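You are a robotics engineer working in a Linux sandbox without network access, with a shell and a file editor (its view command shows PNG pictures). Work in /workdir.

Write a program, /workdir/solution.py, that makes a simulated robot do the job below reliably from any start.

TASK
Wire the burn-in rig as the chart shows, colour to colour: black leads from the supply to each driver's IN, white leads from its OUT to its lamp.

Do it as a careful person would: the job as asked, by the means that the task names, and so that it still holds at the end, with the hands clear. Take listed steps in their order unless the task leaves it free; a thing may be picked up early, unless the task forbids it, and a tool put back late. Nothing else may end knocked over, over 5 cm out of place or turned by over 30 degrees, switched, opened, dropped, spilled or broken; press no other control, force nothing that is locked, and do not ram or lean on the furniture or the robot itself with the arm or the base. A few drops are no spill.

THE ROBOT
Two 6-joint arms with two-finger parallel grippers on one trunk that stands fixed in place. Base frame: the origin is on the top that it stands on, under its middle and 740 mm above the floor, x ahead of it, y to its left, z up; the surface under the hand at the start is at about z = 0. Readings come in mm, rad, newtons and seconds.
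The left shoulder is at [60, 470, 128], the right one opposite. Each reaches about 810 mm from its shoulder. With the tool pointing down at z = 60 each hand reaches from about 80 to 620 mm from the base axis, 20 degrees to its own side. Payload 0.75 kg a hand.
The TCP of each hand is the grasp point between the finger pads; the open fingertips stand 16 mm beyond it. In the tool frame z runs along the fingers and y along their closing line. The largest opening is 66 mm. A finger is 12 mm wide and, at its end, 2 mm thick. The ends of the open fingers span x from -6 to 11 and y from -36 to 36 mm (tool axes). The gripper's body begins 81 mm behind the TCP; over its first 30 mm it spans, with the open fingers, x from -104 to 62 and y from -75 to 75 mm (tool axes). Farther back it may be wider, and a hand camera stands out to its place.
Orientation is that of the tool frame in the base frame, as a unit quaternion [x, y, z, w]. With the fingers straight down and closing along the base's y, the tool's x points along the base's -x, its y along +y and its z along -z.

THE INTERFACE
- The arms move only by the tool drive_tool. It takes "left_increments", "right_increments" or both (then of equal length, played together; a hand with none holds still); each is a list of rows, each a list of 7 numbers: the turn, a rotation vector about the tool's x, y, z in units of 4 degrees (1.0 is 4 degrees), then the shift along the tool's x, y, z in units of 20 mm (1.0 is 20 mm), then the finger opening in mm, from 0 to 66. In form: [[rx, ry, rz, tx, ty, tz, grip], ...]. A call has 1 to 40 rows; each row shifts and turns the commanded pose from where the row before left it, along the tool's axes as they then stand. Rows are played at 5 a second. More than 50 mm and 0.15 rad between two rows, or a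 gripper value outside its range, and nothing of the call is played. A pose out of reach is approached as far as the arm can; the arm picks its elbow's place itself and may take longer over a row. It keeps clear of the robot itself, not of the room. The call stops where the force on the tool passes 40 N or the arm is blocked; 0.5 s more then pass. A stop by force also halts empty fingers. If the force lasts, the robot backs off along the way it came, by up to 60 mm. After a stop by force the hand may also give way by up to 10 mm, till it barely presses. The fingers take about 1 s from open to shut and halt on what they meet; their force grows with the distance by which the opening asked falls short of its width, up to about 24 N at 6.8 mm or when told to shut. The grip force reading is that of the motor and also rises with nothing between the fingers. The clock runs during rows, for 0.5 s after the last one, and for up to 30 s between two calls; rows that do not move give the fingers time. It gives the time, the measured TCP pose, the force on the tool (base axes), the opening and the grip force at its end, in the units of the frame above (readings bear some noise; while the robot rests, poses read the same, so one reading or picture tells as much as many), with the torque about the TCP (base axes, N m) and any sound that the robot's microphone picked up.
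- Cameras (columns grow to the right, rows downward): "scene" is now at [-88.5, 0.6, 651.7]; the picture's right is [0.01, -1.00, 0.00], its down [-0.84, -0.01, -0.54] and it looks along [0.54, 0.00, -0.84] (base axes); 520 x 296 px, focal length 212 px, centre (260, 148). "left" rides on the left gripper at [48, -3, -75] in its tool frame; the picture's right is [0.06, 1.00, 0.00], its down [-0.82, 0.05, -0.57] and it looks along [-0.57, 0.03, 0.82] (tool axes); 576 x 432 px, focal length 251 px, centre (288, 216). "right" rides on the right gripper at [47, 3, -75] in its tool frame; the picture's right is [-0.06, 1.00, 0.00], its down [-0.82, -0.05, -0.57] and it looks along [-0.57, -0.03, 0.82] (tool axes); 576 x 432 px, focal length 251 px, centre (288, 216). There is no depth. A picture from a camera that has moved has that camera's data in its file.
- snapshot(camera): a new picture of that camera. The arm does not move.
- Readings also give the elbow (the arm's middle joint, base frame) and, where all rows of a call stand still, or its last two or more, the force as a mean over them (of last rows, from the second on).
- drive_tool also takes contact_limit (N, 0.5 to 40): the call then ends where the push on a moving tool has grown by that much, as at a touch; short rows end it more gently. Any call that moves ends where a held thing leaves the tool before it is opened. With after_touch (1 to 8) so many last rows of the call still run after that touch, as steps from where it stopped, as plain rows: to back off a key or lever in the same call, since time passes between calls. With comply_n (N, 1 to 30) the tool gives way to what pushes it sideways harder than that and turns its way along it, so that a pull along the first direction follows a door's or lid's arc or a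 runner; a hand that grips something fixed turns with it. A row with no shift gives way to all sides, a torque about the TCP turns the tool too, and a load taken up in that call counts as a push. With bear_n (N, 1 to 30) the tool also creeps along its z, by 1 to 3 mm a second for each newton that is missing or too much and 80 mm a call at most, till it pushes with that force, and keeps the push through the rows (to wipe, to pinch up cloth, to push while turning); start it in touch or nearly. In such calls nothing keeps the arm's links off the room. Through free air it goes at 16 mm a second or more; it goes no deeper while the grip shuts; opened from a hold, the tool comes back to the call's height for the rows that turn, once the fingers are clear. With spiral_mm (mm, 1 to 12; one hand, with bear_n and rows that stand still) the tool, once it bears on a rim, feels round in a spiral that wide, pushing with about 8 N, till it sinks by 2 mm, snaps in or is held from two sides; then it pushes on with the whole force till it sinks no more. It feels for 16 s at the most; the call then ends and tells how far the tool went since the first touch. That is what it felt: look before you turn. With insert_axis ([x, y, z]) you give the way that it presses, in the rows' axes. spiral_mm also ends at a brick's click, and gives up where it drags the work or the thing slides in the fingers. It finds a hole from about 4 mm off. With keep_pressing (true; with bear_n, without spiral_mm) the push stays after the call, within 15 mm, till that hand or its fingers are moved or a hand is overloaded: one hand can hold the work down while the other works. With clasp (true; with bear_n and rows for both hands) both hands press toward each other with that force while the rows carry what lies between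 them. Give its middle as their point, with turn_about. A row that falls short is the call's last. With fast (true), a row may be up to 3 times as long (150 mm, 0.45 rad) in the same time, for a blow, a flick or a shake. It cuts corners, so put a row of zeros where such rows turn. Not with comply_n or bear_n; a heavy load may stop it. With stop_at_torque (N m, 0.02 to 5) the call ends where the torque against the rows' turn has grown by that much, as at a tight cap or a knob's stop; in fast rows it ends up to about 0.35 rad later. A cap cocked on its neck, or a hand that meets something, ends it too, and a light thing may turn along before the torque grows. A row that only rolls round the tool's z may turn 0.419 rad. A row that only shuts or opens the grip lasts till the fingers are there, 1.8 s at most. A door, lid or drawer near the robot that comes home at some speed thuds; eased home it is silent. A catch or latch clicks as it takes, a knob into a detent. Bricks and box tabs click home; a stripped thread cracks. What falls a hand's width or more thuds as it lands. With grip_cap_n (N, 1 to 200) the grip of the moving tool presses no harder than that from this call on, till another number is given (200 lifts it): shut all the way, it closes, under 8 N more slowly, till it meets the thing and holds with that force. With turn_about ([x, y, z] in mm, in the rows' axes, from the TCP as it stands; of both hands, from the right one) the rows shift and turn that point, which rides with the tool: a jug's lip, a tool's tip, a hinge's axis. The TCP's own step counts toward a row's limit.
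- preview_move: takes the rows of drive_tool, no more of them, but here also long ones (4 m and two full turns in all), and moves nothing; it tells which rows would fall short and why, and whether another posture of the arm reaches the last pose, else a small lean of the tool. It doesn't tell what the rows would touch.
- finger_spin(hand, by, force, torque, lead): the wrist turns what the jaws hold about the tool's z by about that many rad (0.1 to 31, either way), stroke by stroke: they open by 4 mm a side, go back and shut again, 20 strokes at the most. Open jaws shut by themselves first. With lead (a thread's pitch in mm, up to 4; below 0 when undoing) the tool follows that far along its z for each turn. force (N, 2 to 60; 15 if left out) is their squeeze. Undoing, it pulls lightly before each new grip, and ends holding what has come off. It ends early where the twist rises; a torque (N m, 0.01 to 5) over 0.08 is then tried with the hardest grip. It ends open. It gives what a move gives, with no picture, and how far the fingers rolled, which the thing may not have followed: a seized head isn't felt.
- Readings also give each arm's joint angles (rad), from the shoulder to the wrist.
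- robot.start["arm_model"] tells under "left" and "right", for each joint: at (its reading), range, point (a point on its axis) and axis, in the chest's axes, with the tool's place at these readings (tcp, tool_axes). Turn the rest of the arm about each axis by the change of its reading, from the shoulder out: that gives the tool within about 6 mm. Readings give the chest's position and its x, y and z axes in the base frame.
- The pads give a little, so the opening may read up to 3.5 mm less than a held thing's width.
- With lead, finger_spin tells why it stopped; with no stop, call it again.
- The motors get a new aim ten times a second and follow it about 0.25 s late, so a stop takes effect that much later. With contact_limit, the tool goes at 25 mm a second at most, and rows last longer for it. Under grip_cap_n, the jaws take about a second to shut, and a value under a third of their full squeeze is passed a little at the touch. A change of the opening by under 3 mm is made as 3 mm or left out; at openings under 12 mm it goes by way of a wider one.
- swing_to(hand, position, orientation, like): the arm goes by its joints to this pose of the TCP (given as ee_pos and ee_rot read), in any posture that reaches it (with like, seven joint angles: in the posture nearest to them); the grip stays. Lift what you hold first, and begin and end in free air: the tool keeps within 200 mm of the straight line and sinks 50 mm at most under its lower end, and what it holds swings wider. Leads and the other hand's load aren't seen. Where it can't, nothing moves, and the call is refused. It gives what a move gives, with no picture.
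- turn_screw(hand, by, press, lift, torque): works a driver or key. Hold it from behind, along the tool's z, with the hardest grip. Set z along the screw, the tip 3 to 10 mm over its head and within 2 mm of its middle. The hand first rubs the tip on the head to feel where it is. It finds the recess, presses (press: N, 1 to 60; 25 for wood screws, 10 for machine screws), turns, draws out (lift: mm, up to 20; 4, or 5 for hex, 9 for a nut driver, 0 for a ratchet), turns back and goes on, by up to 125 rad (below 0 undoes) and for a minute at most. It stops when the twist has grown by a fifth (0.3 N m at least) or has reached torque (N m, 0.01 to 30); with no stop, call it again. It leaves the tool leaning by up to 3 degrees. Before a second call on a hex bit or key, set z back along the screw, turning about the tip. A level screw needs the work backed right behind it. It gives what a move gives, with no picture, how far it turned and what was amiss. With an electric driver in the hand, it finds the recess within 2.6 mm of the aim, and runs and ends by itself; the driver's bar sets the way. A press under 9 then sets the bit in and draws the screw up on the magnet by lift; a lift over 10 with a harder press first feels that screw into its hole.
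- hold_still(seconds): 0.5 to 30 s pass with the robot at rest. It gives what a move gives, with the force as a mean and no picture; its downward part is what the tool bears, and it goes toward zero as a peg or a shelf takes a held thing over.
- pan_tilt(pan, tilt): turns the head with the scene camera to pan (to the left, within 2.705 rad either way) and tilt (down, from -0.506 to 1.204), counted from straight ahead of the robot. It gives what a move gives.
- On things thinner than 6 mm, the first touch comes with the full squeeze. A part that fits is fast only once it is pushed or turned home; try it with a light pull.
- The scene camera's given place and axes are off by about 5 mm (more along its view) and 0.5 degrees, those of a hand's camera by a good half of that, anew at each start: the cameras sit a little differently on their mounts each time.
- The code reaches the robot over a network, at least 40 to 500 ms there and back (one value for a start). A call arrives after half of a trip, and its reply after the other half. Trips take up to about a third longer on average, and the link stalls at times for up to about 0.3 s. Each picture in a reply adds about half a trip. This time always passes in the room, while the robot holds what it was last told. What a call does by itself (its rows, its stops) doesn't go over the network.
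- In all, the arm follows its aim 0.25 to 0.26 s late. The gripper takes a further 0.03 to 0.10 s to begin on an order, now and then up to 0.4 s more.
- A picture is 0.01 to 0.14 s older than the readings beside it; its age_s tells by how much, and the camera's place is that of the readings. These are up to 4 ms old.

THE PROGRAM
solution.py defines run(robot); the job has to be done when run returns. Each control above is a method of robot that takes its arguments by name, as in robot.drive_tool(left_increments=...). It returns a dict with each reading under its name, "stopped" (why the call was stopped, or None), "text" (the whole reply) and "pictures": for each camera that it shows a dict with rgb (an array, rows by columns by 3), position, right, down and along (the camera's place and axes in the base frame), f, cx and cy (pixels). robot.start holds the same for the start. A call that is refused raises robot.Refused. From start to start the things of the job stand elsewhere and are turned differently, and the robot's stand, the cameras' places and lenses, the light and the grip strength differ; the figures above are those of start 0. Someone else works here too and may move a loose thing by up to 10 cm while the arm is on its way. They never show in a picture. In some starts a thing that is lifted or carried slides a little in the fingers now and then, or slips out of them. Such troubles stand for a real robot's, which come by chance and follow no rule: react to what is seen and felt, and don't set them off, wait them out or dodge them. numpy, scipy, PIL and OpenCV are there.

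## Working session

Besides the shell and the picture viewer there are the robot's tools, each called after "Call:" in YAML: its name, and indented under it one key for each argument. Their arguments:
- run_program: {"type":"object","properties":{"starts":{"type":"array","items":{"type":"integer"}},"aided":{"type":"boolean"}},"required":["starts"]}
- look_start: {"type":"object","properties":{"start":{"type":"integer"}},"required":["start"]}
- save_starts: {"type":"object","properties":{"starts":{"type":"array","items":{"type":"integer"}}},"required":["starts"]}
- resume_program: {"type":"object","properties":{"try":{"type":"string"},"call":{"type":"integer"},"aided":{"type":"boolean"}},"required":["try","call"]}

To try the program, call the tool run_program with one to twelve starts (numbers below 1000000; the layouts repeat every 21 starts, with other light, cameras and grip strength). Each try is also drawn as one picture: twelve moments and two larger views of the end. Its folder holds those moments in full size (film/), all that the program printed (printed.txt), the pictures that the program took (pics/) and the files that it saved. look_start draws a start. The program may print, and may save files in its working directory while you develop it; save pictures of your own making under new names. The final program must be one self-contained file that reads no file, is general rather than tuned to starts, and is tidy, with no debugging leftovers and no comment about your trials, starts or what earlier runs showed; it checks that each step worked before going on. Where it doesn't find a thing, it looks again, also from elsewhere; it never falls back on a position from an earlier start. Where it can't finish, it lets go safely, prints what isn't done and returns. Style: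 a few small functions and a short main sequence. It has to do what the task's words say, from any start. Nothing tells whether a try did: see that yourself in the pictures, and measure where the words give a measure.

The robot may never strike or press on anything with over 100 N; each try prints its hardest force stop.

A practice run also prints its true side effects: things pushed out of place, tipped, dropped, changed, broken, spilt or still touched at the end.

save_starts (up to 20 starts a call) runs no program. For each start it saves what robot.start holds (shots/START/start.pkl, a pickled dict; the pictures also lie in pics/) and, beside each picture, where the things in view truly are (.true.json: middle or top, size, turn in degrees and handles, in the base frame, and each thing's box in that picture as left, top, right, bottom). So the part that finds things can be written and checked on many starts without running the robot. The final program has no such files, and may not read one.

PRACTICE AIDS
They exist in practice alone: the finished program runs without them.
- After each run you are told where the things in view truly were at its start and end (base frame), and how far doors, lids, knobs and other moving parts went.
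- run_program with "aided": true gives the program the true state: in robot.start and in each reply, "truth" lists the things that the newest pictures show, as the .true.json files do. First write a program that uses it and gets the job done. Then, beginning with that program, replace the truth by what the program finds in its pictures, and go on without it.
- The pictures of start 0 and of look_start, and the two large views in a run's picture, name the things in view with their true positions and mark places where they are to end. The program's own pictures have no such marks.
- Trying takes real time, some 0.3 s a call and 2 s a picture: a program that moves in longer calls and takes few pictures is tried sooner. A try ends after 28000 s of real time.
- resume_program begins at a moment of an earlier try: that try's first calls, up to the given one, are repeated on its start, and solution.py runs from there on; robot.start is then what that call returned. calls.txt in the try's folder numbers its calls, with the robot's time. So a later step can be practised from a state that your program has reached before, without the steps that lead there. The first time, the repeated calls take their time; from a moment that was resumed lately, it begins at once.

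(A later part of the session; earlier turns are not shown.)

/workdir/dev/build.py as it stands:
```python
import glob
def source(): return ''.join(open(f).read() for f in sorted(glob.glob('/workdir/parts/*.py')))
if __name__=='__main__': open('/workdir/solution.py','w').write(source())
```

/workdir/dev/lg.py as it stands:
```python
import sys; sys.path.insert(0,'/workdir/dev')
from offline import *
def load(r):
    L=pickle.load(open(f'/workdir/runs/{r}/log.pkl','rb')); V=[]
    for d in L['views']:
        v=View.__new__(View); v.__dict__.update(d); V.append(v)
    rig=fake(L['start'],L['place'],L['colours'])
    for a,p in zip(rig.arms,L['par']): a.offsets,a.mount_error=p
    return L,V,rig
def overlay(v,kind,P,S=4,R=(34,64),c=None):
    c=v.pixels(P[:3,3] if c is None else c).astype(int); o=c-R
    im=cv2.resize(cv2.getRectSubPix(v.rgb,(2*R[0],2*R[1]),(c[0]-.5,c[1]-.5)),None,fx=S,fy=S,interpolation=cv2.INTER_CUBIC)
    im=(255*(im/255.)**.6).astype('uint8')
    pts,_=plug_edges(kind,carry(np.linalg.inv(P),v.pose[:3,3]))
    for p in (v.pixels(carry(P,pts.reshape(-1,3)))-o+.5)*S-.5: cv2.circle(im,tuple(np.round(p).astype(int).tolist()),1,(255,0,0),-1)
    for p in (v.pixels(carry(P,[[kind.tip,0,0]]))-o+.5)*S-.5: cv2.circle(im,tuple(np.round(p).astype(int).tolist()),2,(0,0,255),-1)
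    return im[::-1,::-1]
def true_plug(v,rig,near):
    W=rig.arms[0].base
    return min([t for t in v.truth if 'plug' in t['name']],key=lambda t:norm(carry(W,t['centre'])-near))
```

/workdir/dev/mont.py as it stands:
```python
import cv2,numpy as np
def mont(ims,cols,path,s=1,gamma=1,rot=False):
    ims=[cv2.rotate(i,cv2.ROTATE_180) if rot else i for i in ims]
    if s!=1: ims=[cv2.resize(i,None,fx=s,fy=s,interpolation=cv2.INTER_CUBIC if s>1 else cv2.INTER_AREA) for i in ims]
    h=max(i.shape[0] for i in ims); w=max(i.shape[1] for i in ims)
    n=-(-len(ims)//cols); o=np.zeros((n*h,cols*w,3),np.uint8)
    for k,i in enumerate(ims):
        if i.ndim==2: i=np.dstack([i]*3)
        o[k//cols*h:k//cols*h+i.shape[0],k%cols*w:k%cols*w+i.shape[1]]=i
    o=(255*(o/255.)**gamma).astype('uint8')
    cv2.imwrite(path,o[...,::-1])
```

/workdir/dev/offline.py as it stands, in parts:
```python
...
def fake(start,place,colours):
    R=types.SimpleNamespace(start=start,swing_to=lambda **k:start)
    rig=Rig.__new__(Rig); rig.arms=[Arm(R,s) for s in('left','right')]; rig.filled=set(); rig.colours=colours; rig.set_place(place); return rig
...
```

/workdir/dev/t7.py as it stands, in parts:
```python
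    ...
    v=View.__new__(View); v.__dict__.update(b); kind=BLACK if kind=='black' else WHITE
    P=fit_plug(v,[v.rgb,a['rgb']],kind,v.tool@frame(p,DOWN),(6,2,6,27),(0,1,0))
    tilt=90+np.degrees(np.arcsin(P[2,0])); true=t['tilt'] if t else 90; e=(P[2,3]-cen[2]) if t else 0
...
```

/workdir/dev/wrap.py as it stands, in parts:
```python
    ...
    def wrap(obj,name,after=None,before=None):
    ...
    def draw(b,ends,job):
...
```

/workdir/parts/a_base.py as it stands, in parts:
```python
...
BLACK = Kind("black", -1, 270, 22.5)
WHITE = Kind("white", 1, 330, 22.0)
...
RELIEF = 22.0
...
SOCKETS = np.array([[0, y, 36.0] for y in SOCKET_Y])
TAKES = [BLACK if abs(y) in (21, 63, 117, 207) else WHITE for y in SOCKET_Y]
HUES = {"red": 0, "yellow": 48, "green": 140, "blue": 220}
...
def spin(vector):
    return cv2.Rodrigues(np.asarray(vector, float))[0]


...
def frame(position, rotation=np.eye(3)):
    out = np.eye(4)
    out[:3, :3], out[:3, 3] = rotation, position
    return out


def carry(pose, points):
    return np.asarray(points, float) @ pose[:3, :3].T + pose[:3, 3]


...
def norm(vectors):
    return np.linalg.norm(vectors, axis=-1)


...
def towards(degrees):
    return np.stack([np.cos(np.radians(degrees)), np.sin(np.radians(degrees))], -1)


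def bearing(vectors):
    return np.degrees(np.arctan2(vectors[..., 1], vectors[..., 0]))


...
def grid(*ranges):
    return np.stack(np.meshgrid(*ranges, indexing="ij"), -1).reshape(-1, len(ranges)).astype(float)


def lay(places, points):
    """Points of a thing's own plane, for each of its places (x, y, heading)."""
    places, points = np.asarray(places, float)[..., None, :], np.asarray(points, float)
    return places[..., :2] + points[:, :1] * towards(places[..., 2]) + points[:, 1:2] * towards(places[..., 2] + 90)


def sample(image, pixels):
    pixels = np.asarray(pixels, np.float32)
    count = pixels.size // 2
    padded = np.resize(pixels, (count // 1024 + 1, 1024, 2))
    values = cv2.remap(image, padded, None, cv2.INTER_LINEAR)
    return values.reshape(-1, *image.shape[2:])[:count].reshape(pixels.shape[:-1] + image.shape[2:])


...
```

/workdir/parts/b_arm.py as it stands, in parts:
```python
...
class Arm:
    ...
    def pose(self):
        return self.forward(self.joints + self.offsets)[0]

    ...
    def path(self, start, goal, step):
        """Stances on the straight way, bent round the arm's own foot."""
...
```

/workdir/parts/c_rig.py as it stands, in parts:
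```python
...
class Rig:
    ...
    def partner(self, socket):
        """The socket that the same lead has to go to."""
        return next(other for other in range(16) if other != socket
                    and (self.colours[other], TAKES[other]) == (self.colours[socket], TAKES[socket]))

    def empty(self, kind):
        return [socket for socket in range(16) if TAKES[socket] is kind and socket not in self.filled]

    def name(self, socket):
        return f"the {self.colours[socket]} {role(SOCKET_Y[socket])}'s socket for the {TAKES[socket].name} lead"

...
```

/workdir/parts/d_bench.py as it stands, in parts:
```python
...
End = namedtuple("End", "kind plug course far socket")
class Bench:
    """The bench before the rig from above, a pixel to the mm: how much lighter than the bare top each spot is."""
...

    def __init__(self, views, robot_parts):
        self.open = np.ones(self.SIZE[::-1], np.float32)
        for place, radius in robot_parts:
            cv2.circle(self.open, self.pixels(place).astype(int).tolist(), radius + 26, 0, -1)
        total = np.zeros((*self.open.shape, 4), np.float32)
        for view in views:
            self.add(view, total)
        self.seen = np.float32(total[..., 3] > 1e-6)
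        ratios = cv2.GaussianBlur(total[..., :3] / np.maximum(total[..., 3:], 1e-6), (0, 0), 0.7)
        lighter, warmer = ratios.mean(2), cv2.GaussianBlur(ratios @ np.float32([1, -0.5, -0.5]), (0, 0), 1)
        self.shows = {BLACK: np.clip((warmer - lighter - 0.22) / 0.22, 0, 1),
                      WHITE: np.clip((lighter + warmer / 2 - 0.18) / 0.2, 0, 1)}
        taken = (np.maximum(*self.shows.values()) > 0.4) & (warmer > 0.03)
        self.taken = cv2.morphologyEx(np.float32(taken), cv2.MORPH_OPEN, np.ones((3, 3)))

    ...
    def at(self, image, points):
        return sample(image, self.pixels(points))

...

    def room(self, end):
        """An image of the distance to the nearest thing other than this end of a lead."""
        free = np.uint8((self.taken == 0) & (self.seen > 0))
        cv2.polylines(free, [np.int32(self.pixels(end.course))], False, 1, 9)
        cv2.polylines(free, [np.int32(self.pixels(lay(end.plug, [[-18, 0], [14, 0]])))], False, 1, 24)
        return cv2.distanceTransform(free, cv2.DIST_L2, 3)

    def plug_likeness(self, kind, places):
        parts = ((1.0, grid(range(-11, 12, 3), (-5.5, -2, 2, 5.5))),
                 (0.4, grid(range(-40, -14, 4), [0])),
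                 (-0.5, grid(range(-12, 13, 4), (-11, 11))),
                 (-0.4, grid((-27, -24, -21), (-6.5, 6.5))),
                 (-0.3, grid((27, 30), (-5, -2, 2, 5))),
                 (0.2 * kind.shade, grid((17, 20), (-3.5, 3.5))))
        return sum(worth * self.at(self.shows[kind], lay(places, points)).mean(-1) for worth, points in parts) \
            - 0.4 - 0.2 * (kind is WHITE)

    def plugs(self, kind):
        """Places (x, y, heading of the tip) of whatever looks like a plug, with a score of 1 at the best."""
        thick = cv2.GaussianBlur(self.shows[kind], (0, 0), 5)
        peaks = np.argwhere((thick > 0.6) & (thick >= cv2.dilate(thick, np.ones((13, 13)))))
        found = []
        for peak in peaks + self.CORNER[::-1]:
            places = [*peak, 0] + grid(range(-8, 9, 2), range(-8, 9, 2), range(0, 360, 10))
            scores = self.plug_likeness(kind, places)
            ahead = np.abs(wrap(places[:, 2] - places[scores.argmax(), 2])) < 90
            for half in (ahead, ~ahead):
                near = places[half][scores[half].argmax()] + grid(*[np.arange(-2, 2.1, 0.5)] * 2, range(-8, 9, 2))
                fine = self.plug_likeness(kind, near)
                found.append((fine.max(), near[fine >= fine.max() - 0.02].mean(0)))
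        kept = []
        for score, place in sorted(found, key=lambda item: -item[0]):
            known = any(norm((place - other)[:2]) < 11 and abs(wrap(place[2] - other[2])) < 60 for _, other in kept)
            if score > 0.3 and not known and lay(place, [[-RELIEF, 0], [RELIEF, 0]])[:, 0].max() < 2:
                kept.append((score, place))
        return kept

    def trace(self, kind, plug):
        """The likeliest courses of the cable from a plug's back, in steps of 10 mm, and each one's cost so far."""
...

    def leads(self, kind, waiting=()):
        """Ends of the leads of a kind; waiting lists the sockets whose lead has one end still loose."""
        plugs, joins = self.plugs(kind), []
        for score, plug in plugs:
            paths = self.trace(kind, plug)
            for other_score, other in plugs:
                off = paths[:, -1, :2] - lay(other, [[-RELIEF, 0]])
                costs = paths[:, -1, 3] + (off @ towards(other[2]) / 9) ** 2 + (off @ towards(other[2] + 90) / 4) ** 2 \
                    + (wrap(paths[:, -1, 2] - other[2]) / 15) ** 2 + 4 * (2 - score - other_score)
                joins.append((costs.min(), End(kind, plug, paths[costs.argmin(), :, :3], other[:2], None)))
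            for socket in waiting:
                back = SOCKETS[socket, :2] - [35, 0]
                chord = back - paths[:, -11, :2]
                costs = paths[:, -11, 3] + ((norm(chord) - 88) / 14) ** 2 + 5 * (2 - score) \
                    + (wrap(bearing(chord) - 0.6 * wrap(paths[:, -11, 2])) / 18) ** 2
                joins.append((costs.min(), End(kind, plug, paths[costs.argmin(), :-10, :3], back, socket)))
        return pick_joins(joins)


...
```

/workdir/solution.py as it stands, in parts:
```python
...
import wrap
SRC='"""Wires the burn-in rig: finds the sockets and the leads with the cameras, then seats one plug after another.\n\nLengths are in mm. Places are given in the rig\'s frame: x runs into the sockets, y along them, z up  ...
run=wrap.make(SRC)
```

View /workdir/dev/m0.png

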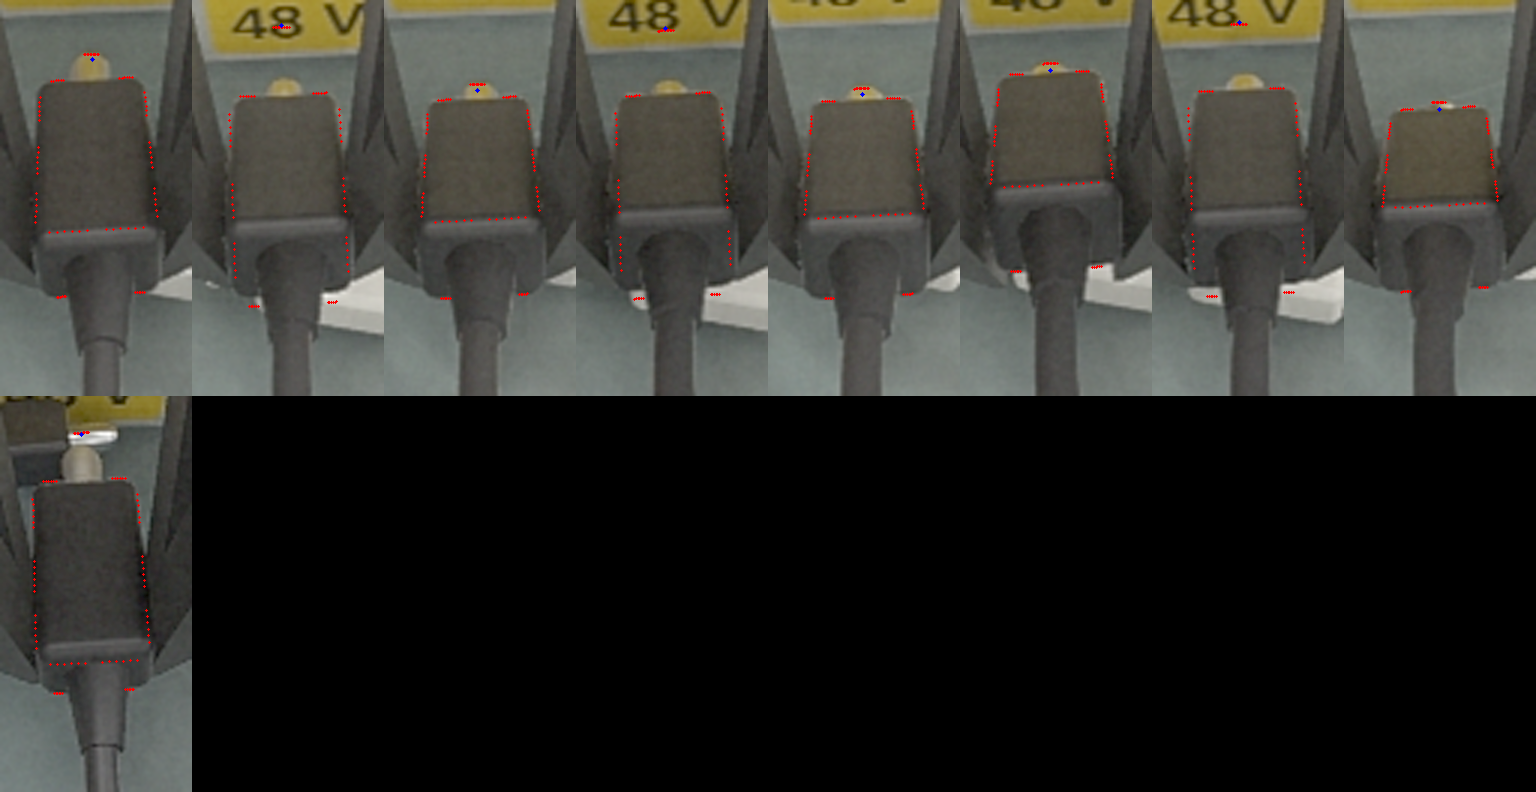

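```bash
cd /workdir; cat > parts/e_fit.py <<'E'


# A plug from close by

def plug_edges(kind, lens):
    """Short stretches of a plug's edges as seen from a lens above it: their points, and the way to the darker side."""
    length, width, height = OUTLINE
    along, dark = np.linspace(-1, 1, 6), kind.shade
    front, back = (-height if way * lens[0] > length else height for way in (1, -1))
    edges = []
    for side in (-1, 1):
        flank = (height - 1) * (-1 if side * lens[1] > width else 1)
        edges += [(grid(x + 2 * along, [side * width], [flank]), (0, side * dark, 0)) for x in (-7, 0, 8.5)]
        edges += [(grid([-length], side * (4.6 + 0.5 * along), [back]), (-dark, 0, 0))]
        if back < 0:
            edges += [(grid([1 - length], side * (y + along), [height + 0.4]), (1, 0, 0)) for y in (1, 2.5, 4)]
        if kind is BLACK:
            edges += [(grid([length], side * (4.4 + 0.8 * along), [front]), (-1, 0, 0))] * 2
            edges += [(grid([kind.tip - 0.7], side * (0.5 + 0.5 * along), [1.5]), (1, 0, 0))]
        else:
            edges += [(grid([length - 0.4], side * (5.6 + 0.3 * along), [front]), (1, 0, 0)),
                      (grid([kind.tip - 0.2], side * (2 + 1.5 * along), [front / 2]), (1, 0, 0)),
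                      (grid(19.5 + 1.2 * along, [side * 4.7], [flank * 0.6]), (0, side, 0))]
    return (np.array(part, float) for part in zip(*edges))


def fit_plug(view, pictures, kind, pose, spans, axis):
    """Moves a plug's pose within spans (x, y, z, turn about the axis) till its edges lie on those in the pictures."""
    points, darker = plug_edges(kind, carry(np.linalg.inv(pose), view.pose[:3, 3]))
    images = [cv2.GaussianBlur(np.float32(rgb), (0, 0), 0.7) / np.median(rgb) for rgb in pictures]
    best = np.zeros(4)
    for fine in (0.6, 0.15):
        steps = fine * np.array([1, 1, 2, 5])
        tries = best + grid(*[np.arange(-(span // step), span // step + 1) * step for span, step in zip(spans, steps)])
        turns = Rotation.from_rotvec(tries[:, 3:] * axis, degrees=True).as_matrix()
        pairs = np.stack([points + way * (0.25 + fine) * darker[:, None] for way in (-1, 1)])
        pixels = view.pixels(carry(pose, pairs.reshape(-1, 3) @ turns.transpose(0, 2, 1) + tries[:, None, :3]))
        rises = [-np.diff(sample(image, pixels).reshape(-1, *pairs.shape).mean(3), axis=1)[:, 0] for image in images]
        scores = np.log1p(np.array([rise.mean(2).clip(0) + rise.std(2) for rise in rises]) / 0.06).mean((0, 2))
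        x, _, z, turn = np.abs(tries.T)
        scores -= 0.02 * np.log1p([(x / 3) ** 2, (z / (1 + turn / 2)) ** 2, (turn / 4) ** 2]).sum(0) \
            + 0.04 * np.clip(tries[:, 2] - 2, 0, None)
        best, spans = tries[scores.argmax()], np.minimum(spans, 1.6 * steps)
    return pose @ frame(best[:3], spin(np.radians(best[3]) * np.array(axis)))
E
sed -i 's/(6,2,6,27)/(6,2,9,27)/' dev/t7.py; time python3 dev/t7.py 018_start0 018_start12 018_start3
```

```text
0 1 b 91 -1 0.3 | 0 2 b 90 -1 -0.5 | 0 3 b 90 -1 -0.6 | 0 4 b 90 0 -1.1 | 0 7 b 91 -1 -0.2 | 0 8 b 80 1 -1.9 | 0 8 b 77 1 -1.4 | 0 9 b 71 3 -2.7 | 0 9 b 69 3 -3.0 | 0 10 b 68 2 -4.3 | 0 10 b 67 3 -3.2 | 0 11 b 67 3 -3.4 | 0 12 b 70 3 -3.8 | 0 12 b 61 3 -3.8 | 12 1 b 90 -2 0.8 | 12 2 b 89 -0 -0.7 | 12 3 b 90 -0 -0.8 | 12 4 b 90 -1 0.9 | 12 7 b 90 0 -1.1 | 12 9 b 89 -1 -0.7 | 12 11 b 91 -1 -0.0 | 12 12 b 91 -1 0.5 | 12 13 w ? -0 0.0 | 12 14 w ? -1 0.0 | 12 19 w ? 1 0.0 | 12 20 w ? -1 0.0 | 12 22 w 90 -0 0.5 | 12 23 w 90 -1 1.3 | 12 24 w ? -0 0.0 | 12 27 w ? -1 0.0 | 3 1 b 92 -2 0.5 | 3 2 b 90 -1 0.1 | 3 3 b 89 -0 0.3 | 3 4 b 89 -1 1.1 | 3 5 b 89 1 -0.4 | 3 8 b 89 -0 0.3 | 3 14 w ? -1 0.0 | 3 19 w ? -0 0.0 | 
real	2m43.589s
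user	2m16.298s
sys	0m39.710s
```

```bash
cd /workdir; python3 - <<'E'
import re
s=open('parts/e_fit.py').read()
s=s.replace("np.linspace(-1, 1, 6), kind.shade","np.array([-0.8, 0, 0.8]), kind.shade")
s=s.replace("""        x, _, z, turn = np.abs(tries.T)
        scores -= 0.02 * np.log1p([(x / 3) ** 2, (z / (1 + turn / 2)) ** 2, (turn / 4) ** 2]).sum(0) \\
            + 0.04 * np.clip(tries[:, 2] - 2, 0, None)
""","""        x, _, z, turn = tries.T
        unusual = np.array([x / 3, (z - 0.15 * abs(turn)) / (1 + abs(turn) / 10), turn / 4])
        scores -= 0.02 * np.log1p(unusual ** 2).sum(0) + 0.04 * np.clip(z - 2 - abs(turn) / 4, 0, None)
""")
open('parts/e_fit.py','w').write(s)
E
sed -i 's/(6,2,9,27)/(6,2,8,27)/' dev/t7.py; time python3 dev/t7.py 018_start0 018_start12 018_start3
cat > dev/sets.py <<'E'
"""Caches the mosaics of logged sweeps with the true plugs."""
from lg import *
import os
def benches(r):
    f=f'/tmp/b_{r}.pkl'
    if not os.path.exists(f):
        L,V,rig=load(r); out=[]; W=rig.arms[0].base
        for c in L['cycles']:
            vs=[v for v in V if v.tag=='sweep' and v.cycle==c['n']]
            if len(vs)<14: continue
            b=Bench(vs,rig.robot_parts); T=[]
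            for v in vs:
                for t in v.truth or []:
                    if 'plug' in t['name']:
                        p=carry(W,t['centre'])
                        if all(norm(p-q[0])>3 for q in T): T.append((p,t['yaw']+90,t['tilt'],'black' if 'round' in t['name'] else 'white'))
            out.append(dict(run=r,n=c['n'],filled=c['filled'],truth=T,shows={k.name:np.float16(s) for k,s in b.shows.items()},seen=b.seen>0,taken=b.taken>0,views=[v.n for v in vs]))
        pickle.dump((out,dict(start=L['start'],place=L['place'],colours=L['colours'])),open(f,'wb'))
    out,M=pickle.load(open(f,'rb')); rig=fake(M['start'],M['place'],M['colours'])
    for d in out:
        b=Bench.__new__(Bench); b.shows={k:np.float32(d['shows'][k.name]) for k in(BLACK,WHITE)}; b.seen=np.float32(d['seen']); b.taken=np.float32(d['taken'])
        rig.filled=set(d['filled']); yield d,b,rig
E
cat > dev/t8.py <<'E'
from sets import *
TP=[];FP=[];MISS=[]
for r in sys.argv[1:]:
    for d,b,rig in benches(r):
        for kind in (BLACK,WHITE):
            T=[t for t in d['truth'] if t[3]==kind.name and not(t[0][2]>30 and t[0][0]>-25)]
            P=b.plugs(kind); hit=set()
            for s,p in P:
                m=[i for i,t in enumerate(T) if norm(t[0][:2]-p[:2])<14 and abs(wrap(t[1]-p[2]))<35]
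                (TP if m else FP).append((round(s,2),r[4:],d['n'],kind.name[0],p.round())); hit|=set(m)
            MISS+=[(r[4:],d['n'],kind.name[0],t[0].round(),t[2]) for i,t in enumerate(T) if i not in hit]
key=lambda x:x[0]
print(len(TP),len(FP),len(MISS)); print('TP',np.histogram([x[0] for x in TP],np.arange(.3,1.25,.1))[0]); print('FP',np.histogram([x[0] for x in FP],np.arange(.3,1.25,.1))[0])
def uniq(X,pos):
    out=[]
    for x in X:
        if all(norm((x[pos]-y[pos])[:2])>6 for y in out): out.append(x)
    return out
print('low TP',*uniq(sorted(TP,key=key),4)[:10],sep='\n'); print('high FP',*uniq(sorted(FP,key=key)[::-1],4)[:10],sep='\n'); print('miss',*uniq(MISS,3),sep='\n')
E
python3 dev/t8.py 017_start3 018_start0 018_start3 018_start12 | sed 's/np.float[0-9]*//; s/array//'
```

```text
0 1 b 91 -1 0.3 | 0 2 b 90 -1 -0.5 | 0 3 b 90 -1 -0.3 | 0 4 b 90 -0 -0.5 | 0 7 b 91 -1 -0.2 | 0 8 b 80 1 -1.9 | 0 8 b 77 1 -1.1 | 0 9 b 71 3 -2.7 | 0 9 b 69 3 -3.0 | 0 10 b 68 2 -3.4 | 0 10 b 67 2 -2.3 | 0 11 b 67 3 -3.4 | 0 12 b 70 3 -3.5 | 0 12 b 61 3 -3.8 | 12 1 b 90 -2 0.8 | 12 2 b 89 -0 -0.7 | 12 3 b 90 -0 -0.8 | 12 4 b 90 -1 0.9 | 12 7 b 90 0 -1.1 | 12 9 b 89 -1 -0.4 | 12 11 b 91 -1 -0.0 | 12 12 b 91 -1 0.5 | 12 13 w ? -0 0.0 | 12 14 w ? -1 0.0 | 12 19 w ? 1 0.0 | 12 20 w ? -1 0.0 | 12 22 w 90 -0 0.5 | 12 23 w 90 -1 1.0 | 12 24 w ? -0 0.0 | 12 27 w ? -1 0.0 | 3 1 b 92 -2 0.2 | 3 2 b 90 -1 0.1 | 3 3 b 89 -0 0.3 | 3 4 b 89 -1 1.4 | 3 5 b 89 1 -0.7 | 3 8 b 89 0 0.3 | 3 14 w ? -1 0.0 | 3 19 w ? -0 0.0 | 428 1814 2
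TP [  0   0  14  17   8  95 294   0   0]
FP [202 161 844 182  27  35 363   0   0]
low TP
((0.54), 'start12', 5, 'b', ([ -9., -50., 277.]))
((0.57), 'start3', 13, 'b', ([-194.,   22.,  226.]))
((0.57), 'start3', 14, 'b', ([-200.,   24.,  211.]))
((0.58), 'start3', 15, 'b', ([-206.,   26.,  204.]))
((0.63), 'start12', 5, 'b', ([-32., 267.,  92.]))
((0.64), 'start12', 3, 'b', ([ -9., 102., 278.]))
((0.66), 'start12', 6, 'b', ([-29., 285., 107.]))
((0.73), 'start0', 2, 'b', ([-26., -23.,  87.]))
((0.78), 'start3', 1, 'b', ([-103.,  117.,  252.]))
((0.79), 'start3', 13, 'b', ([-66., -32., 100.]))
high FP
((1.0), 'start12', 27, 'w', ([-303.,  230.,  216.]))
((1.0), 'start12', 19, 'w', ([-285., -348.,  263.]))
((1.0), 'start12', 18, 'w', ([-240.,   22.,   84.]))
((1.0), 'start12', 13, 'w', ([ -55., -427.,  261.]))
((1.0), 'start12', 13, 'w', ([-199., -103.,  111.]))
((1.0), 'start3', 25, 'w', ([-146., -373.,  279.]))
((1.0), 'start3', 25, 'w', ([-225., -364.,  270.]))
((1.0), 'start3', 19, 'w', ([-172.,  138.,  301.]))
((1.0), 'start3', 14, 'w', ([-152.,  464.,  107.]))
((1.0), 'start3', 8, 'w', ([-32., 114., 306.]))
miss
('start12', 4, 'b', ([ -2., 101.,   6.]), 90)
real	1m21.915s
user	1m12.553s
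sys	0m13.664s
```

```bash
cd /workdir; cat > dev/t8.py <<'E'
from sets import *
C=[]
for r in sys.argv[1:]:
    for d,b,rig in benches(r):
        im=draw(b)[::-1,::-1]
        for kind in (BLACK,WHITE):
            P=b.plugs(kind)
            for k,(s,p) in enumerate(P):
                if any(norm((p-q)[:2])<16 for _,q in P[:k]) or s>0.88: continue
                if any(c[1]==r and norm((p-c[3])[:2])<4 for c in C): continue
                pts=lay(p,grid(np.arange(40,-50,-.6),np.arange(-27,27,.6))).reshape(150,90,2)
                crop=sample(im,b.pixels(pts)).copy(); fill=np.sort(b.at(np.maximum(*b.shows.values()),lay(p,grid(range(-10,11,2),(-5,-2.5,0,2.5,5)))))[5]
                cv2.putText(crop,'%.2f %.1f'%(s,fill),(2,12),0,.45,(255,255,0)); cv2.putText(crop,'%s.%d'%(r[9:],d['n']),(2,145),0,.4,(255,255,0)); C.append((s,r,crop,p))
C.sort(key=lambda c:-c[0]); print(len(C)); mont([c[2] for c in C[:96]],16,'dev/m0.png',1)
E
python3 dev/t8.py 017_start3 018_start0 018_start3 018_start12
```

```text
103
```

View /workdir/dev/m0.png

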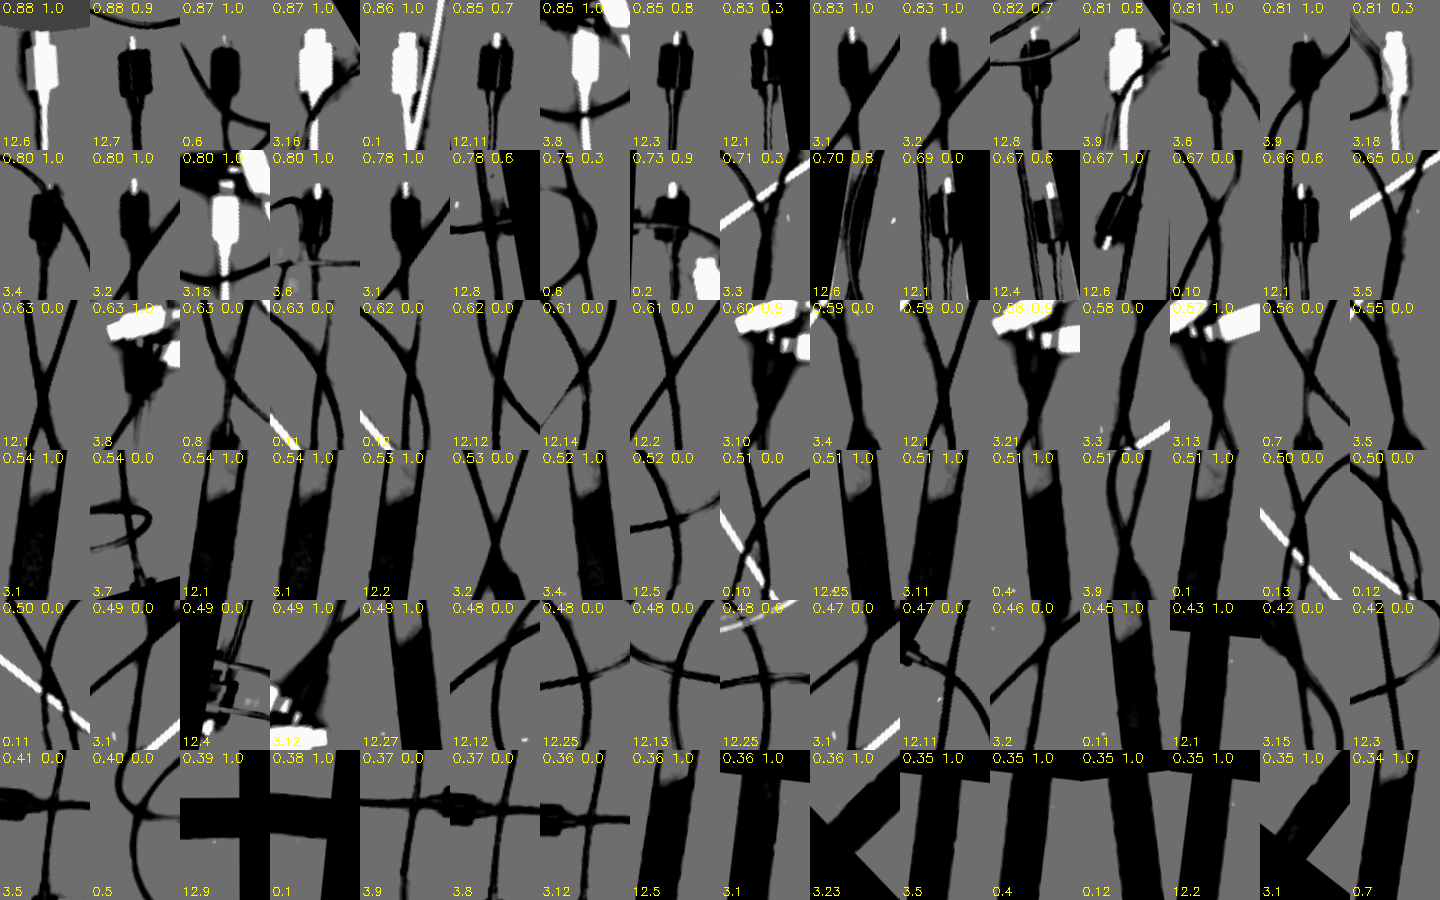

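```bash
cd /workdir; cp -r parts /tmp/parts_v1; python3 - <<'E'
s=open('parts/e_fit.py').read()
s=s.replace("def plug_edges(kind, lens):","def plug_edges(kind, lens, in_hand):").replace("if back < 0:","if in_hand:")
s=s.replace('''def fit_plug(view, pictures, kind, pose, spans, axis):
    """Moves a plug's pose within spans (x, y, z, turn about the axis) till its edges lie on those in the pictures."""
    points, darker = plug_edges(kind, carry(np.linalg.inv(pose), view.pose[:3, 3]))
''','''def fit_plug(view, pictures, kind, pose, in_hand):
    """Shifts a plug's pose till its edges lie on those in the pictures. It may yaw on the bench and pitch in a hand."""
    spans, axis = ((6, 2, 8, 27), np.array([0, 1, 0])) if in_hand else ((5, 4, 0, 9), np.array([0, 0, 1]))
    points, darker = plug_edges(kind, carry(np.linalg.inv(pose), view.pose[:3, 3]), in_hand)
''').replace("np.radians(best[3]) * np.array(axis)","np.radians(best[3]) * axis")
open('parts/e_fit.py','w').write(s)

s=open('parts/d_bench.py').read()
a=s.index("    def room(self, end):"); b=s.index("    def plug_likeness")
s=s[:a]+'''    def room(self, end):
        """An image of the distance to the nearest thing other than this lead."""
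        free = np.uint8((self.taken == 0) & (self.seen > 0))
        bodies = [lay(end.plug, [[-18, 0], [14, 0]]), lay(end.course[-1], [[4, 0], [36, 0]])]
        cv2.polylines(free, [np.int32(self.pixels(end.course))], False, 1, 9)
        cv2.polylines(free, np.int32(self.pixels(bodies[:1 + (end.socket is None)])), False, 1, 24)
        return cv2.distanceTransform(free, cv2.DIST_L2, 3)

'''+s[b:]
s=s.replace('''        return sum(worth * self.at(self.shows[kind], lay(places, points)).mean(-1) for worth, points in parts) \\
            - 0.4 - 0.2 * (kind is WHITE)
''','''        corners = self.at(self.shows[kind], lay(places, grid((-9, 9), (-5, 5)))).min(-1)
        return sum(worth * self.at(self.shows[kind], lay(places, points)).mean(-1) for worth, points in parts) \\
            + 0.3 * corners - 0.7 - 0.2 * (kind is WHITE)
''')
s=s.replace("score > 0.3 and","score > 0.42 and")
a=s.index("    def leads(self")
s=s[:a]+'''    def leads(self, kind, begun):
        """The loose ends of a kind; begun tells, for each socket of a half wired lead, where its other plug should be."""
        plugs, joins = self.plugs(kind), []
        for score, plug in plugs:
            paths = self.trace(kind, plug)
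            tips, course = paths[:, -1], paths[0, :, :3]
            if score > 0.7:
                joins.append((30 - score, End(kind, plug, course, lay(course[-1], [[RELIEF, 0]])[0], None)))
            for other_score, other in plugs:
                off = tips[:, :2] - lay(other, [[-RELIEF, 0]])
                costs = tips[:, 3] + (off @ towards(other[2]) / 9) ** 2 + (off @ towards(other[2] + 90) / 4) ** 2 \\
                    + (wrap(tips[:, 2] - other[2]) / 15) ** 2 + 4 * (2 - score - other_score)
                if costs.min() < 14:
                    joins.append((costs.min(), End(kind, plug, paths[costs.argmin(), :, :3], other[:2], None)))
            for socket, expected in begun.items():
                chord = BACKS[socket] - paths[:, -11, :2]
                costs = paths[:, -11, 3] + ((norm(chord) - 88) / 14) ** 2 \\
                    + (wrap(bearing(chord) - 0.6 * wrap(paths[:, -11, 2])) / 18) ** 2
                cost = 5 + min(costs.min(), 12) + 15 * (1 - score) + min(norm(plug[:2] - expected) / 30, 6)
                if cost < 24 and norm(plug[:2] - BACKS[socket]) < kind.cable + RELIEF + 10:
                    joins.append((cost, End(kind, plug, paths[costs.argmin(), :-10, :3], BACKS[socket], socket)))
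        return pick_joins(joins)


def pick_joins(joins):
    """The cheapest joins that share no plug and no socket. A whole lead may be there from both of its ends."""
    def shared(one, other):
        plugs = [[end.plug[:2], end.far][:1 + (end.socket is None)] for end in (one, other)]
        pairs = [(i, j) for (i, a), (j, b) in product(*map(enumerate, plugs)) if norm(a - b) < 11]
        return one.socket == other.socket is not None or pairs and pairs != [(0, 1), (1, 0)]

    ends = []
    for _, end in sorted(joins, key=lambda join: join[0]):
        if not any(shared(end, other) for other in ends):
            ends.append(end)
    return ends
'''
s=s.replace('''        self.open = np.ones(self.SIZE[::-1], np.float32)
        for place, radius in robot_parts:
''','''        self.open = np.zeros(self.SIZE[::-1], np.float32)
        self.open[:, abs(np.arange(self.SIZE[0]) - self.pixels(rig.mast)[0]) < 560] = 1
        for place, radius in rig.robot_parts:
''').replace("def __init__(self, views, robot_parts):","def __init__(self, views, rig):")
open('parts/d_bench.py','w').write(s)
s=open('parts/a_base.py').read()
s=s.replace("TAKES = [","BACKS = SOCKETS[:, :2] - [35, 0]\nTAKES = [")
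open('parts/a_base.py','w').write(s)
E
sed -i 's/Bench(vs,rig.robot_parts)/Bench(vs,rig)/' dev/sets.py; rm /tmp/b_*.pkl
cat > dev/t9.py <<'E'
from sets import *
import offline,sets,lg
pj=offline.pick_joins
def spy(joins):
    ends=pj(joins); spy.c=[[c for c,e in joins if e is x][0] for x in ends]
    spy.w=sorted(c for c,e in joins if e.socket is not None and not any(e is x for x in ends))[:1]; return ends
offline.pick_joins=spy
for r in sys.argv[1:]:
    ims=[]
    for d,b,rig in benches(r):
        line=f"{r[4:]} {d['n']}"; E=[]
        for kind in (BLACK,WHITE):
            em=rig.empty(kind)
            if not em: continue
            begun={rig.partner(s):np.array([999,999]) for s in em if rig.partner(s) in rig.filled}
            ends=b.leads(kind,begun); E+=ends
            line+=f" | {kind.name[0]} {len(ends)}/{len(em)} "+' '.join(('w' if e.socket is not None else '')+'%.0f'%c for e,c in zip(ends,spy.c))+(' next w%.0f'%spy.w[0] if spy.w else '')+(' MISSW' if len(begun)>sum(e.socket is not None for e in ends) else '')
        print(line); cv2.imwrite('/tmp/e_%s_%d.png'%(r,d['n']),draw(b,E)[:,:,::-1])
E
python3 dev/t9.py 017_start3 018_start0 018_start3 018_start12
```

```text
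start3 1 | b 8/8 3 3 3 3 3 4 4 4 | w 8/8 4 4 4 4 4 4 5 5
start3 2 | b 7/7 3 3 3 3 3 4 w14 next w23 | w 8/8 4 4 4 4 4 4 5 5
start3 3 | b 7/7 3 3 3 3 5 5 w13 next w23 | w 8/8 3 4 4 4 4 4 5 5
start3 4 | b 7/7 3 3 3 3 4 4 w13 next w24 | w 8/8 3 3 4 4 4 4 5 5
start3 5 | b 6/6 3 3 3 3 4 4 | w 8/8 3 3 4 4 5 5 5 5
start3 6 | b 5/5 3 3 4 4 w13 | w 8/8 3 4 4 4 5 5 5 5
start3 7 | b 5/5 3 3 4 4 w15 | w 8/8 3 4 4 4 5 5 5 5
start3 8 | b 4/4 3 3 3 3 | w 8/8 4 4 4 4 5 5 5 5
start3 9 | b 4/4 3 3 3 3 | w 8/8 3 4 4 4 5 5 5 5
start3 10 | b 4/4 3 3 3 3 | w 8/8 3 4 4 4 5 5 5 5
start3 11 | b 4/4 3 3 3 4 | w 8/8 3 4 4 4 5 5 5 5
start3 12 | b 4/4 3 3 3 3 | w 8/8 3 4 4 4 5 5 5 5
start3 13 | b 4/4 3 3 3 3 | w 8/8 3 4 4 4 5 5 5 5
start0 1 | b 8/8 3 3 3 4 4 4 4 4 | w 8/8 3 3 4 4 5 5 5 5
start0 2 | b 7/7 4 4 4 4 5 5 w13 next w23 | w 8/8 3 3 4 4 5 5 5 5
start0 3 | b 6/6 4 4 5 5 w13 w13 next w23 | w 8/8 3 3 4 4 5 5 5 5
start0 4 | b 5/5 4 4 5 5 w13 | w 8/8 3 4 4 4 5 5 5 5
start0 5 | b 4/4 5 5 w13 w18 next w24 | w 8/8 3 3 4 4 5 5 5 5
start0 6 | b 4/4 5 5 w13 29 MISSW | w 8/8 3 3 4 4 5 5 5 5
start0 7 | b 4/4 4 4 w13 29 MISSW | w 8/8 3 3 5 5 5 5 5 5
start0 8 | b 3/3 4 4 29 MISSW | w 8/8 3 3 5 5 5 5 5 5
start0 9 | b 3/3 5 5 29 next w24 MISSW | w 8/8 3 3 5 5 5 5 5 5
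start0 10 | b 3/3 5 5 29 next w23 MISSW | w 8/8 3 3 5 5 5 5 5 5
start0 11 | b 3/3 6 7 29 next w23 MISSW | w 8/8 3 3 5 5 5 5 5 5
start0 12 | b 3/3 6 7 29 next w23 MISSW | w 8/8 3 3 5 5 5 5 5 5
start0 13 | b 3/3 7 7 29 MISSW | w 8/8 3 3 5 5 5 5 5 5
start3 1 | b 8/8 3 3 3 3 3 3 4 4 | w 8/8 3 4 4 4 4 4 5 5
start3 2 | b 7/7 3 3 3 3 3 3 w14 next w23 | w 8/8 3 4 4 4 4 4 5 5
start3 3 | b 6/6 2 3 3 3 3 4 | w 8/8 3 4 4 4 5 5 5 5
start3 4 | b 5/5 3 3 4 4 w13 | w 8/8 3 4 4 4 5 5 5 5
start3 5 | b 4/4 3 3 3 3 | w 8/8 4 4 4 4 5 5 5 5
start3 6 | b 3/3 3 3 29 MISSW | w 8/8 4 4 4 4 5 5 5 5
start3 7 | b 3/3 4 4 29 MISSW | w 8/8 3 4 4 4 5 5 5 5
start3 8 | b 5/3 8 9 w23 29 29 | w 8/8 4 4 4 5 5 5 5 5
start3 9 | b 3/2 w24 29 29 next w24 MISSW | w 8/8 5 5 5 5 5 5 5 5
start3 10 | b 3/2 w23 29 29 next w23 MISSW | w 8/8 5 5 5 5 5 5 5 5
start3 11 | b 3/2 w24 29 29 next w24 MISSW | w 8/8 5 5 5 5 5 5 5 5
start3 12 | b 3/2 w23 29 29 next w23 MISSW | w 8/8 5 5 5 5 5 5 5 5
start3 13 | b 3/2 w24 29 29 next w24 MISSW | w 8/8 5 5 5 5 5 5 5 5
start3 14 | b 3/2 w23 29 29 next w23 MISSW | w 8/8 5 5 5 5 5 5 5 5
start3 15 | b 3/2 w23 29 29 next w23 MISSW | w 7/7 5 5 5 5 5 5 w15 next w23
start3 16 | b 3/2 w23 29 29 next w23 MISSW | w 7/7 5 5 5 5 5 5 w17 next w23
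start3 17 | b 3/2 w23 29 29 next w23 MISSW | w 7/7 5 5 5 5 5 5 w16 next w23
start3 18 | b 3/2 w23 29 29 next w23 MISSW | w 6/7 5 5 5 5 5 5 next w23 MISSW
start3 19 | b 3/2 w23 29 29 next w23 MISSW | w 7/7 5 5 5 5 5 5 w17 next w23
start3 20 | b 3/2 w24 29 29 next w24 MISSW | w 6/6 4 5 5 5 5 5
start3 21 | b 3/2 w23 29 29 next w23 MISSW | w 6/6 5 5 5 5 5 5
start3 22 | b 3/2 w23 29 29 next w23 MISSW | w 6/6 5 5 5 5 5 5
start3 23 | b 3/2 w23 29 29 next w23 MISSW | w 6/6 5 5 5 5 5 5
start3 24 | b 3/2 w23 29 29 next w23 MISSW | w 6/6 5 5 5 5 5 5
start3 25 | b 3/2 w23 29 29 next w23 MISSW | w 6/6 5 5 5 5 5 5
start12 1 | b 8/8 2 2 3 3 8 8 10 10 | w 8/8 5 6 6 6 8 8 8 8
start12 2 | b 7/7 2 3 7 7 10 10 w13 next w17 | w 8/8 5 5 6 6 8 8 9 9
start12 3 | b 6/6 3 3 8 8 11 11 | w 8/8 5 5 6 6 7 7 10 10
start12 4 | b 5/5 8 9 10 10 w13 | w 8/8 5 5 6 6 7 7 9 9
start12 5 | b 4/4 8 8 11 11 | w 8/8 5 5 6 6 7 7 9 9
start12 6 | b 5/4 4 4 6 6 29 | w 8/8 5 5 6 6 7 7 8 9
start12 7 | b 4/4 3 3 4 4 | w 8/8 5 5 6 6 7 7 10 10
start12 8 | b 3/3 4 4 w17 | w 8/8 5 5 6 6 8 8 12 12
start12 9 | b 3/3 6 6 w13 | w 8/8 5 5 6 6 7 7 9 9
start12 10 | b 3/2 5 5 29 | w 8/8 5 5 6 6 7 7 9 9
start12 11 | b 2/2 6 6 | w 8/8 5 5 6 6 7 7 8 9
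start12 12 | b 1/1 w13 | w 8/8 5 5 6 6 7 7 9 9
start12 13 | w 8/8 5 5 6 6 7 7 9 9
start12 14 | w 7/7 6 6 7 7 9 9 w14 next w23
start12 15 | w 6/6 6 6 7 7 11 12
start12 16 | w 6/6 6 6 7 7 10 10
start12 17 | w 6/6 6 6 7 7 9 9
start12 18 | w 6/6 6 6 8 8 8 8
start12 19 | w 6/6 6 6 7 7 9 9
start12 20 | w 5/5 8 8 11 11 w14 next w23
start12 21 | w 4/4 7 7 10 10
start12 22 | w 4/4 7 7 9 9
start12 23 | w 3/3 10 10 w17
start12 24 | w 2/2 11 11
start12 25 | w 1/1 w17
start12 26 | w 1/1 w19
start12 27 | w 1/1 w18
```

```bash
cd /workdir; python3 - <<'E'
import sys; sys.path.insert(0,'dev')
from mont import *
mont([cv2.imread('/tmp/e_018_start12_%d.png'%n)[:400,100:-100,::-1] for n in (6,20)],1,'dev/m0.png',1)
E
```

```text
(no output)
```

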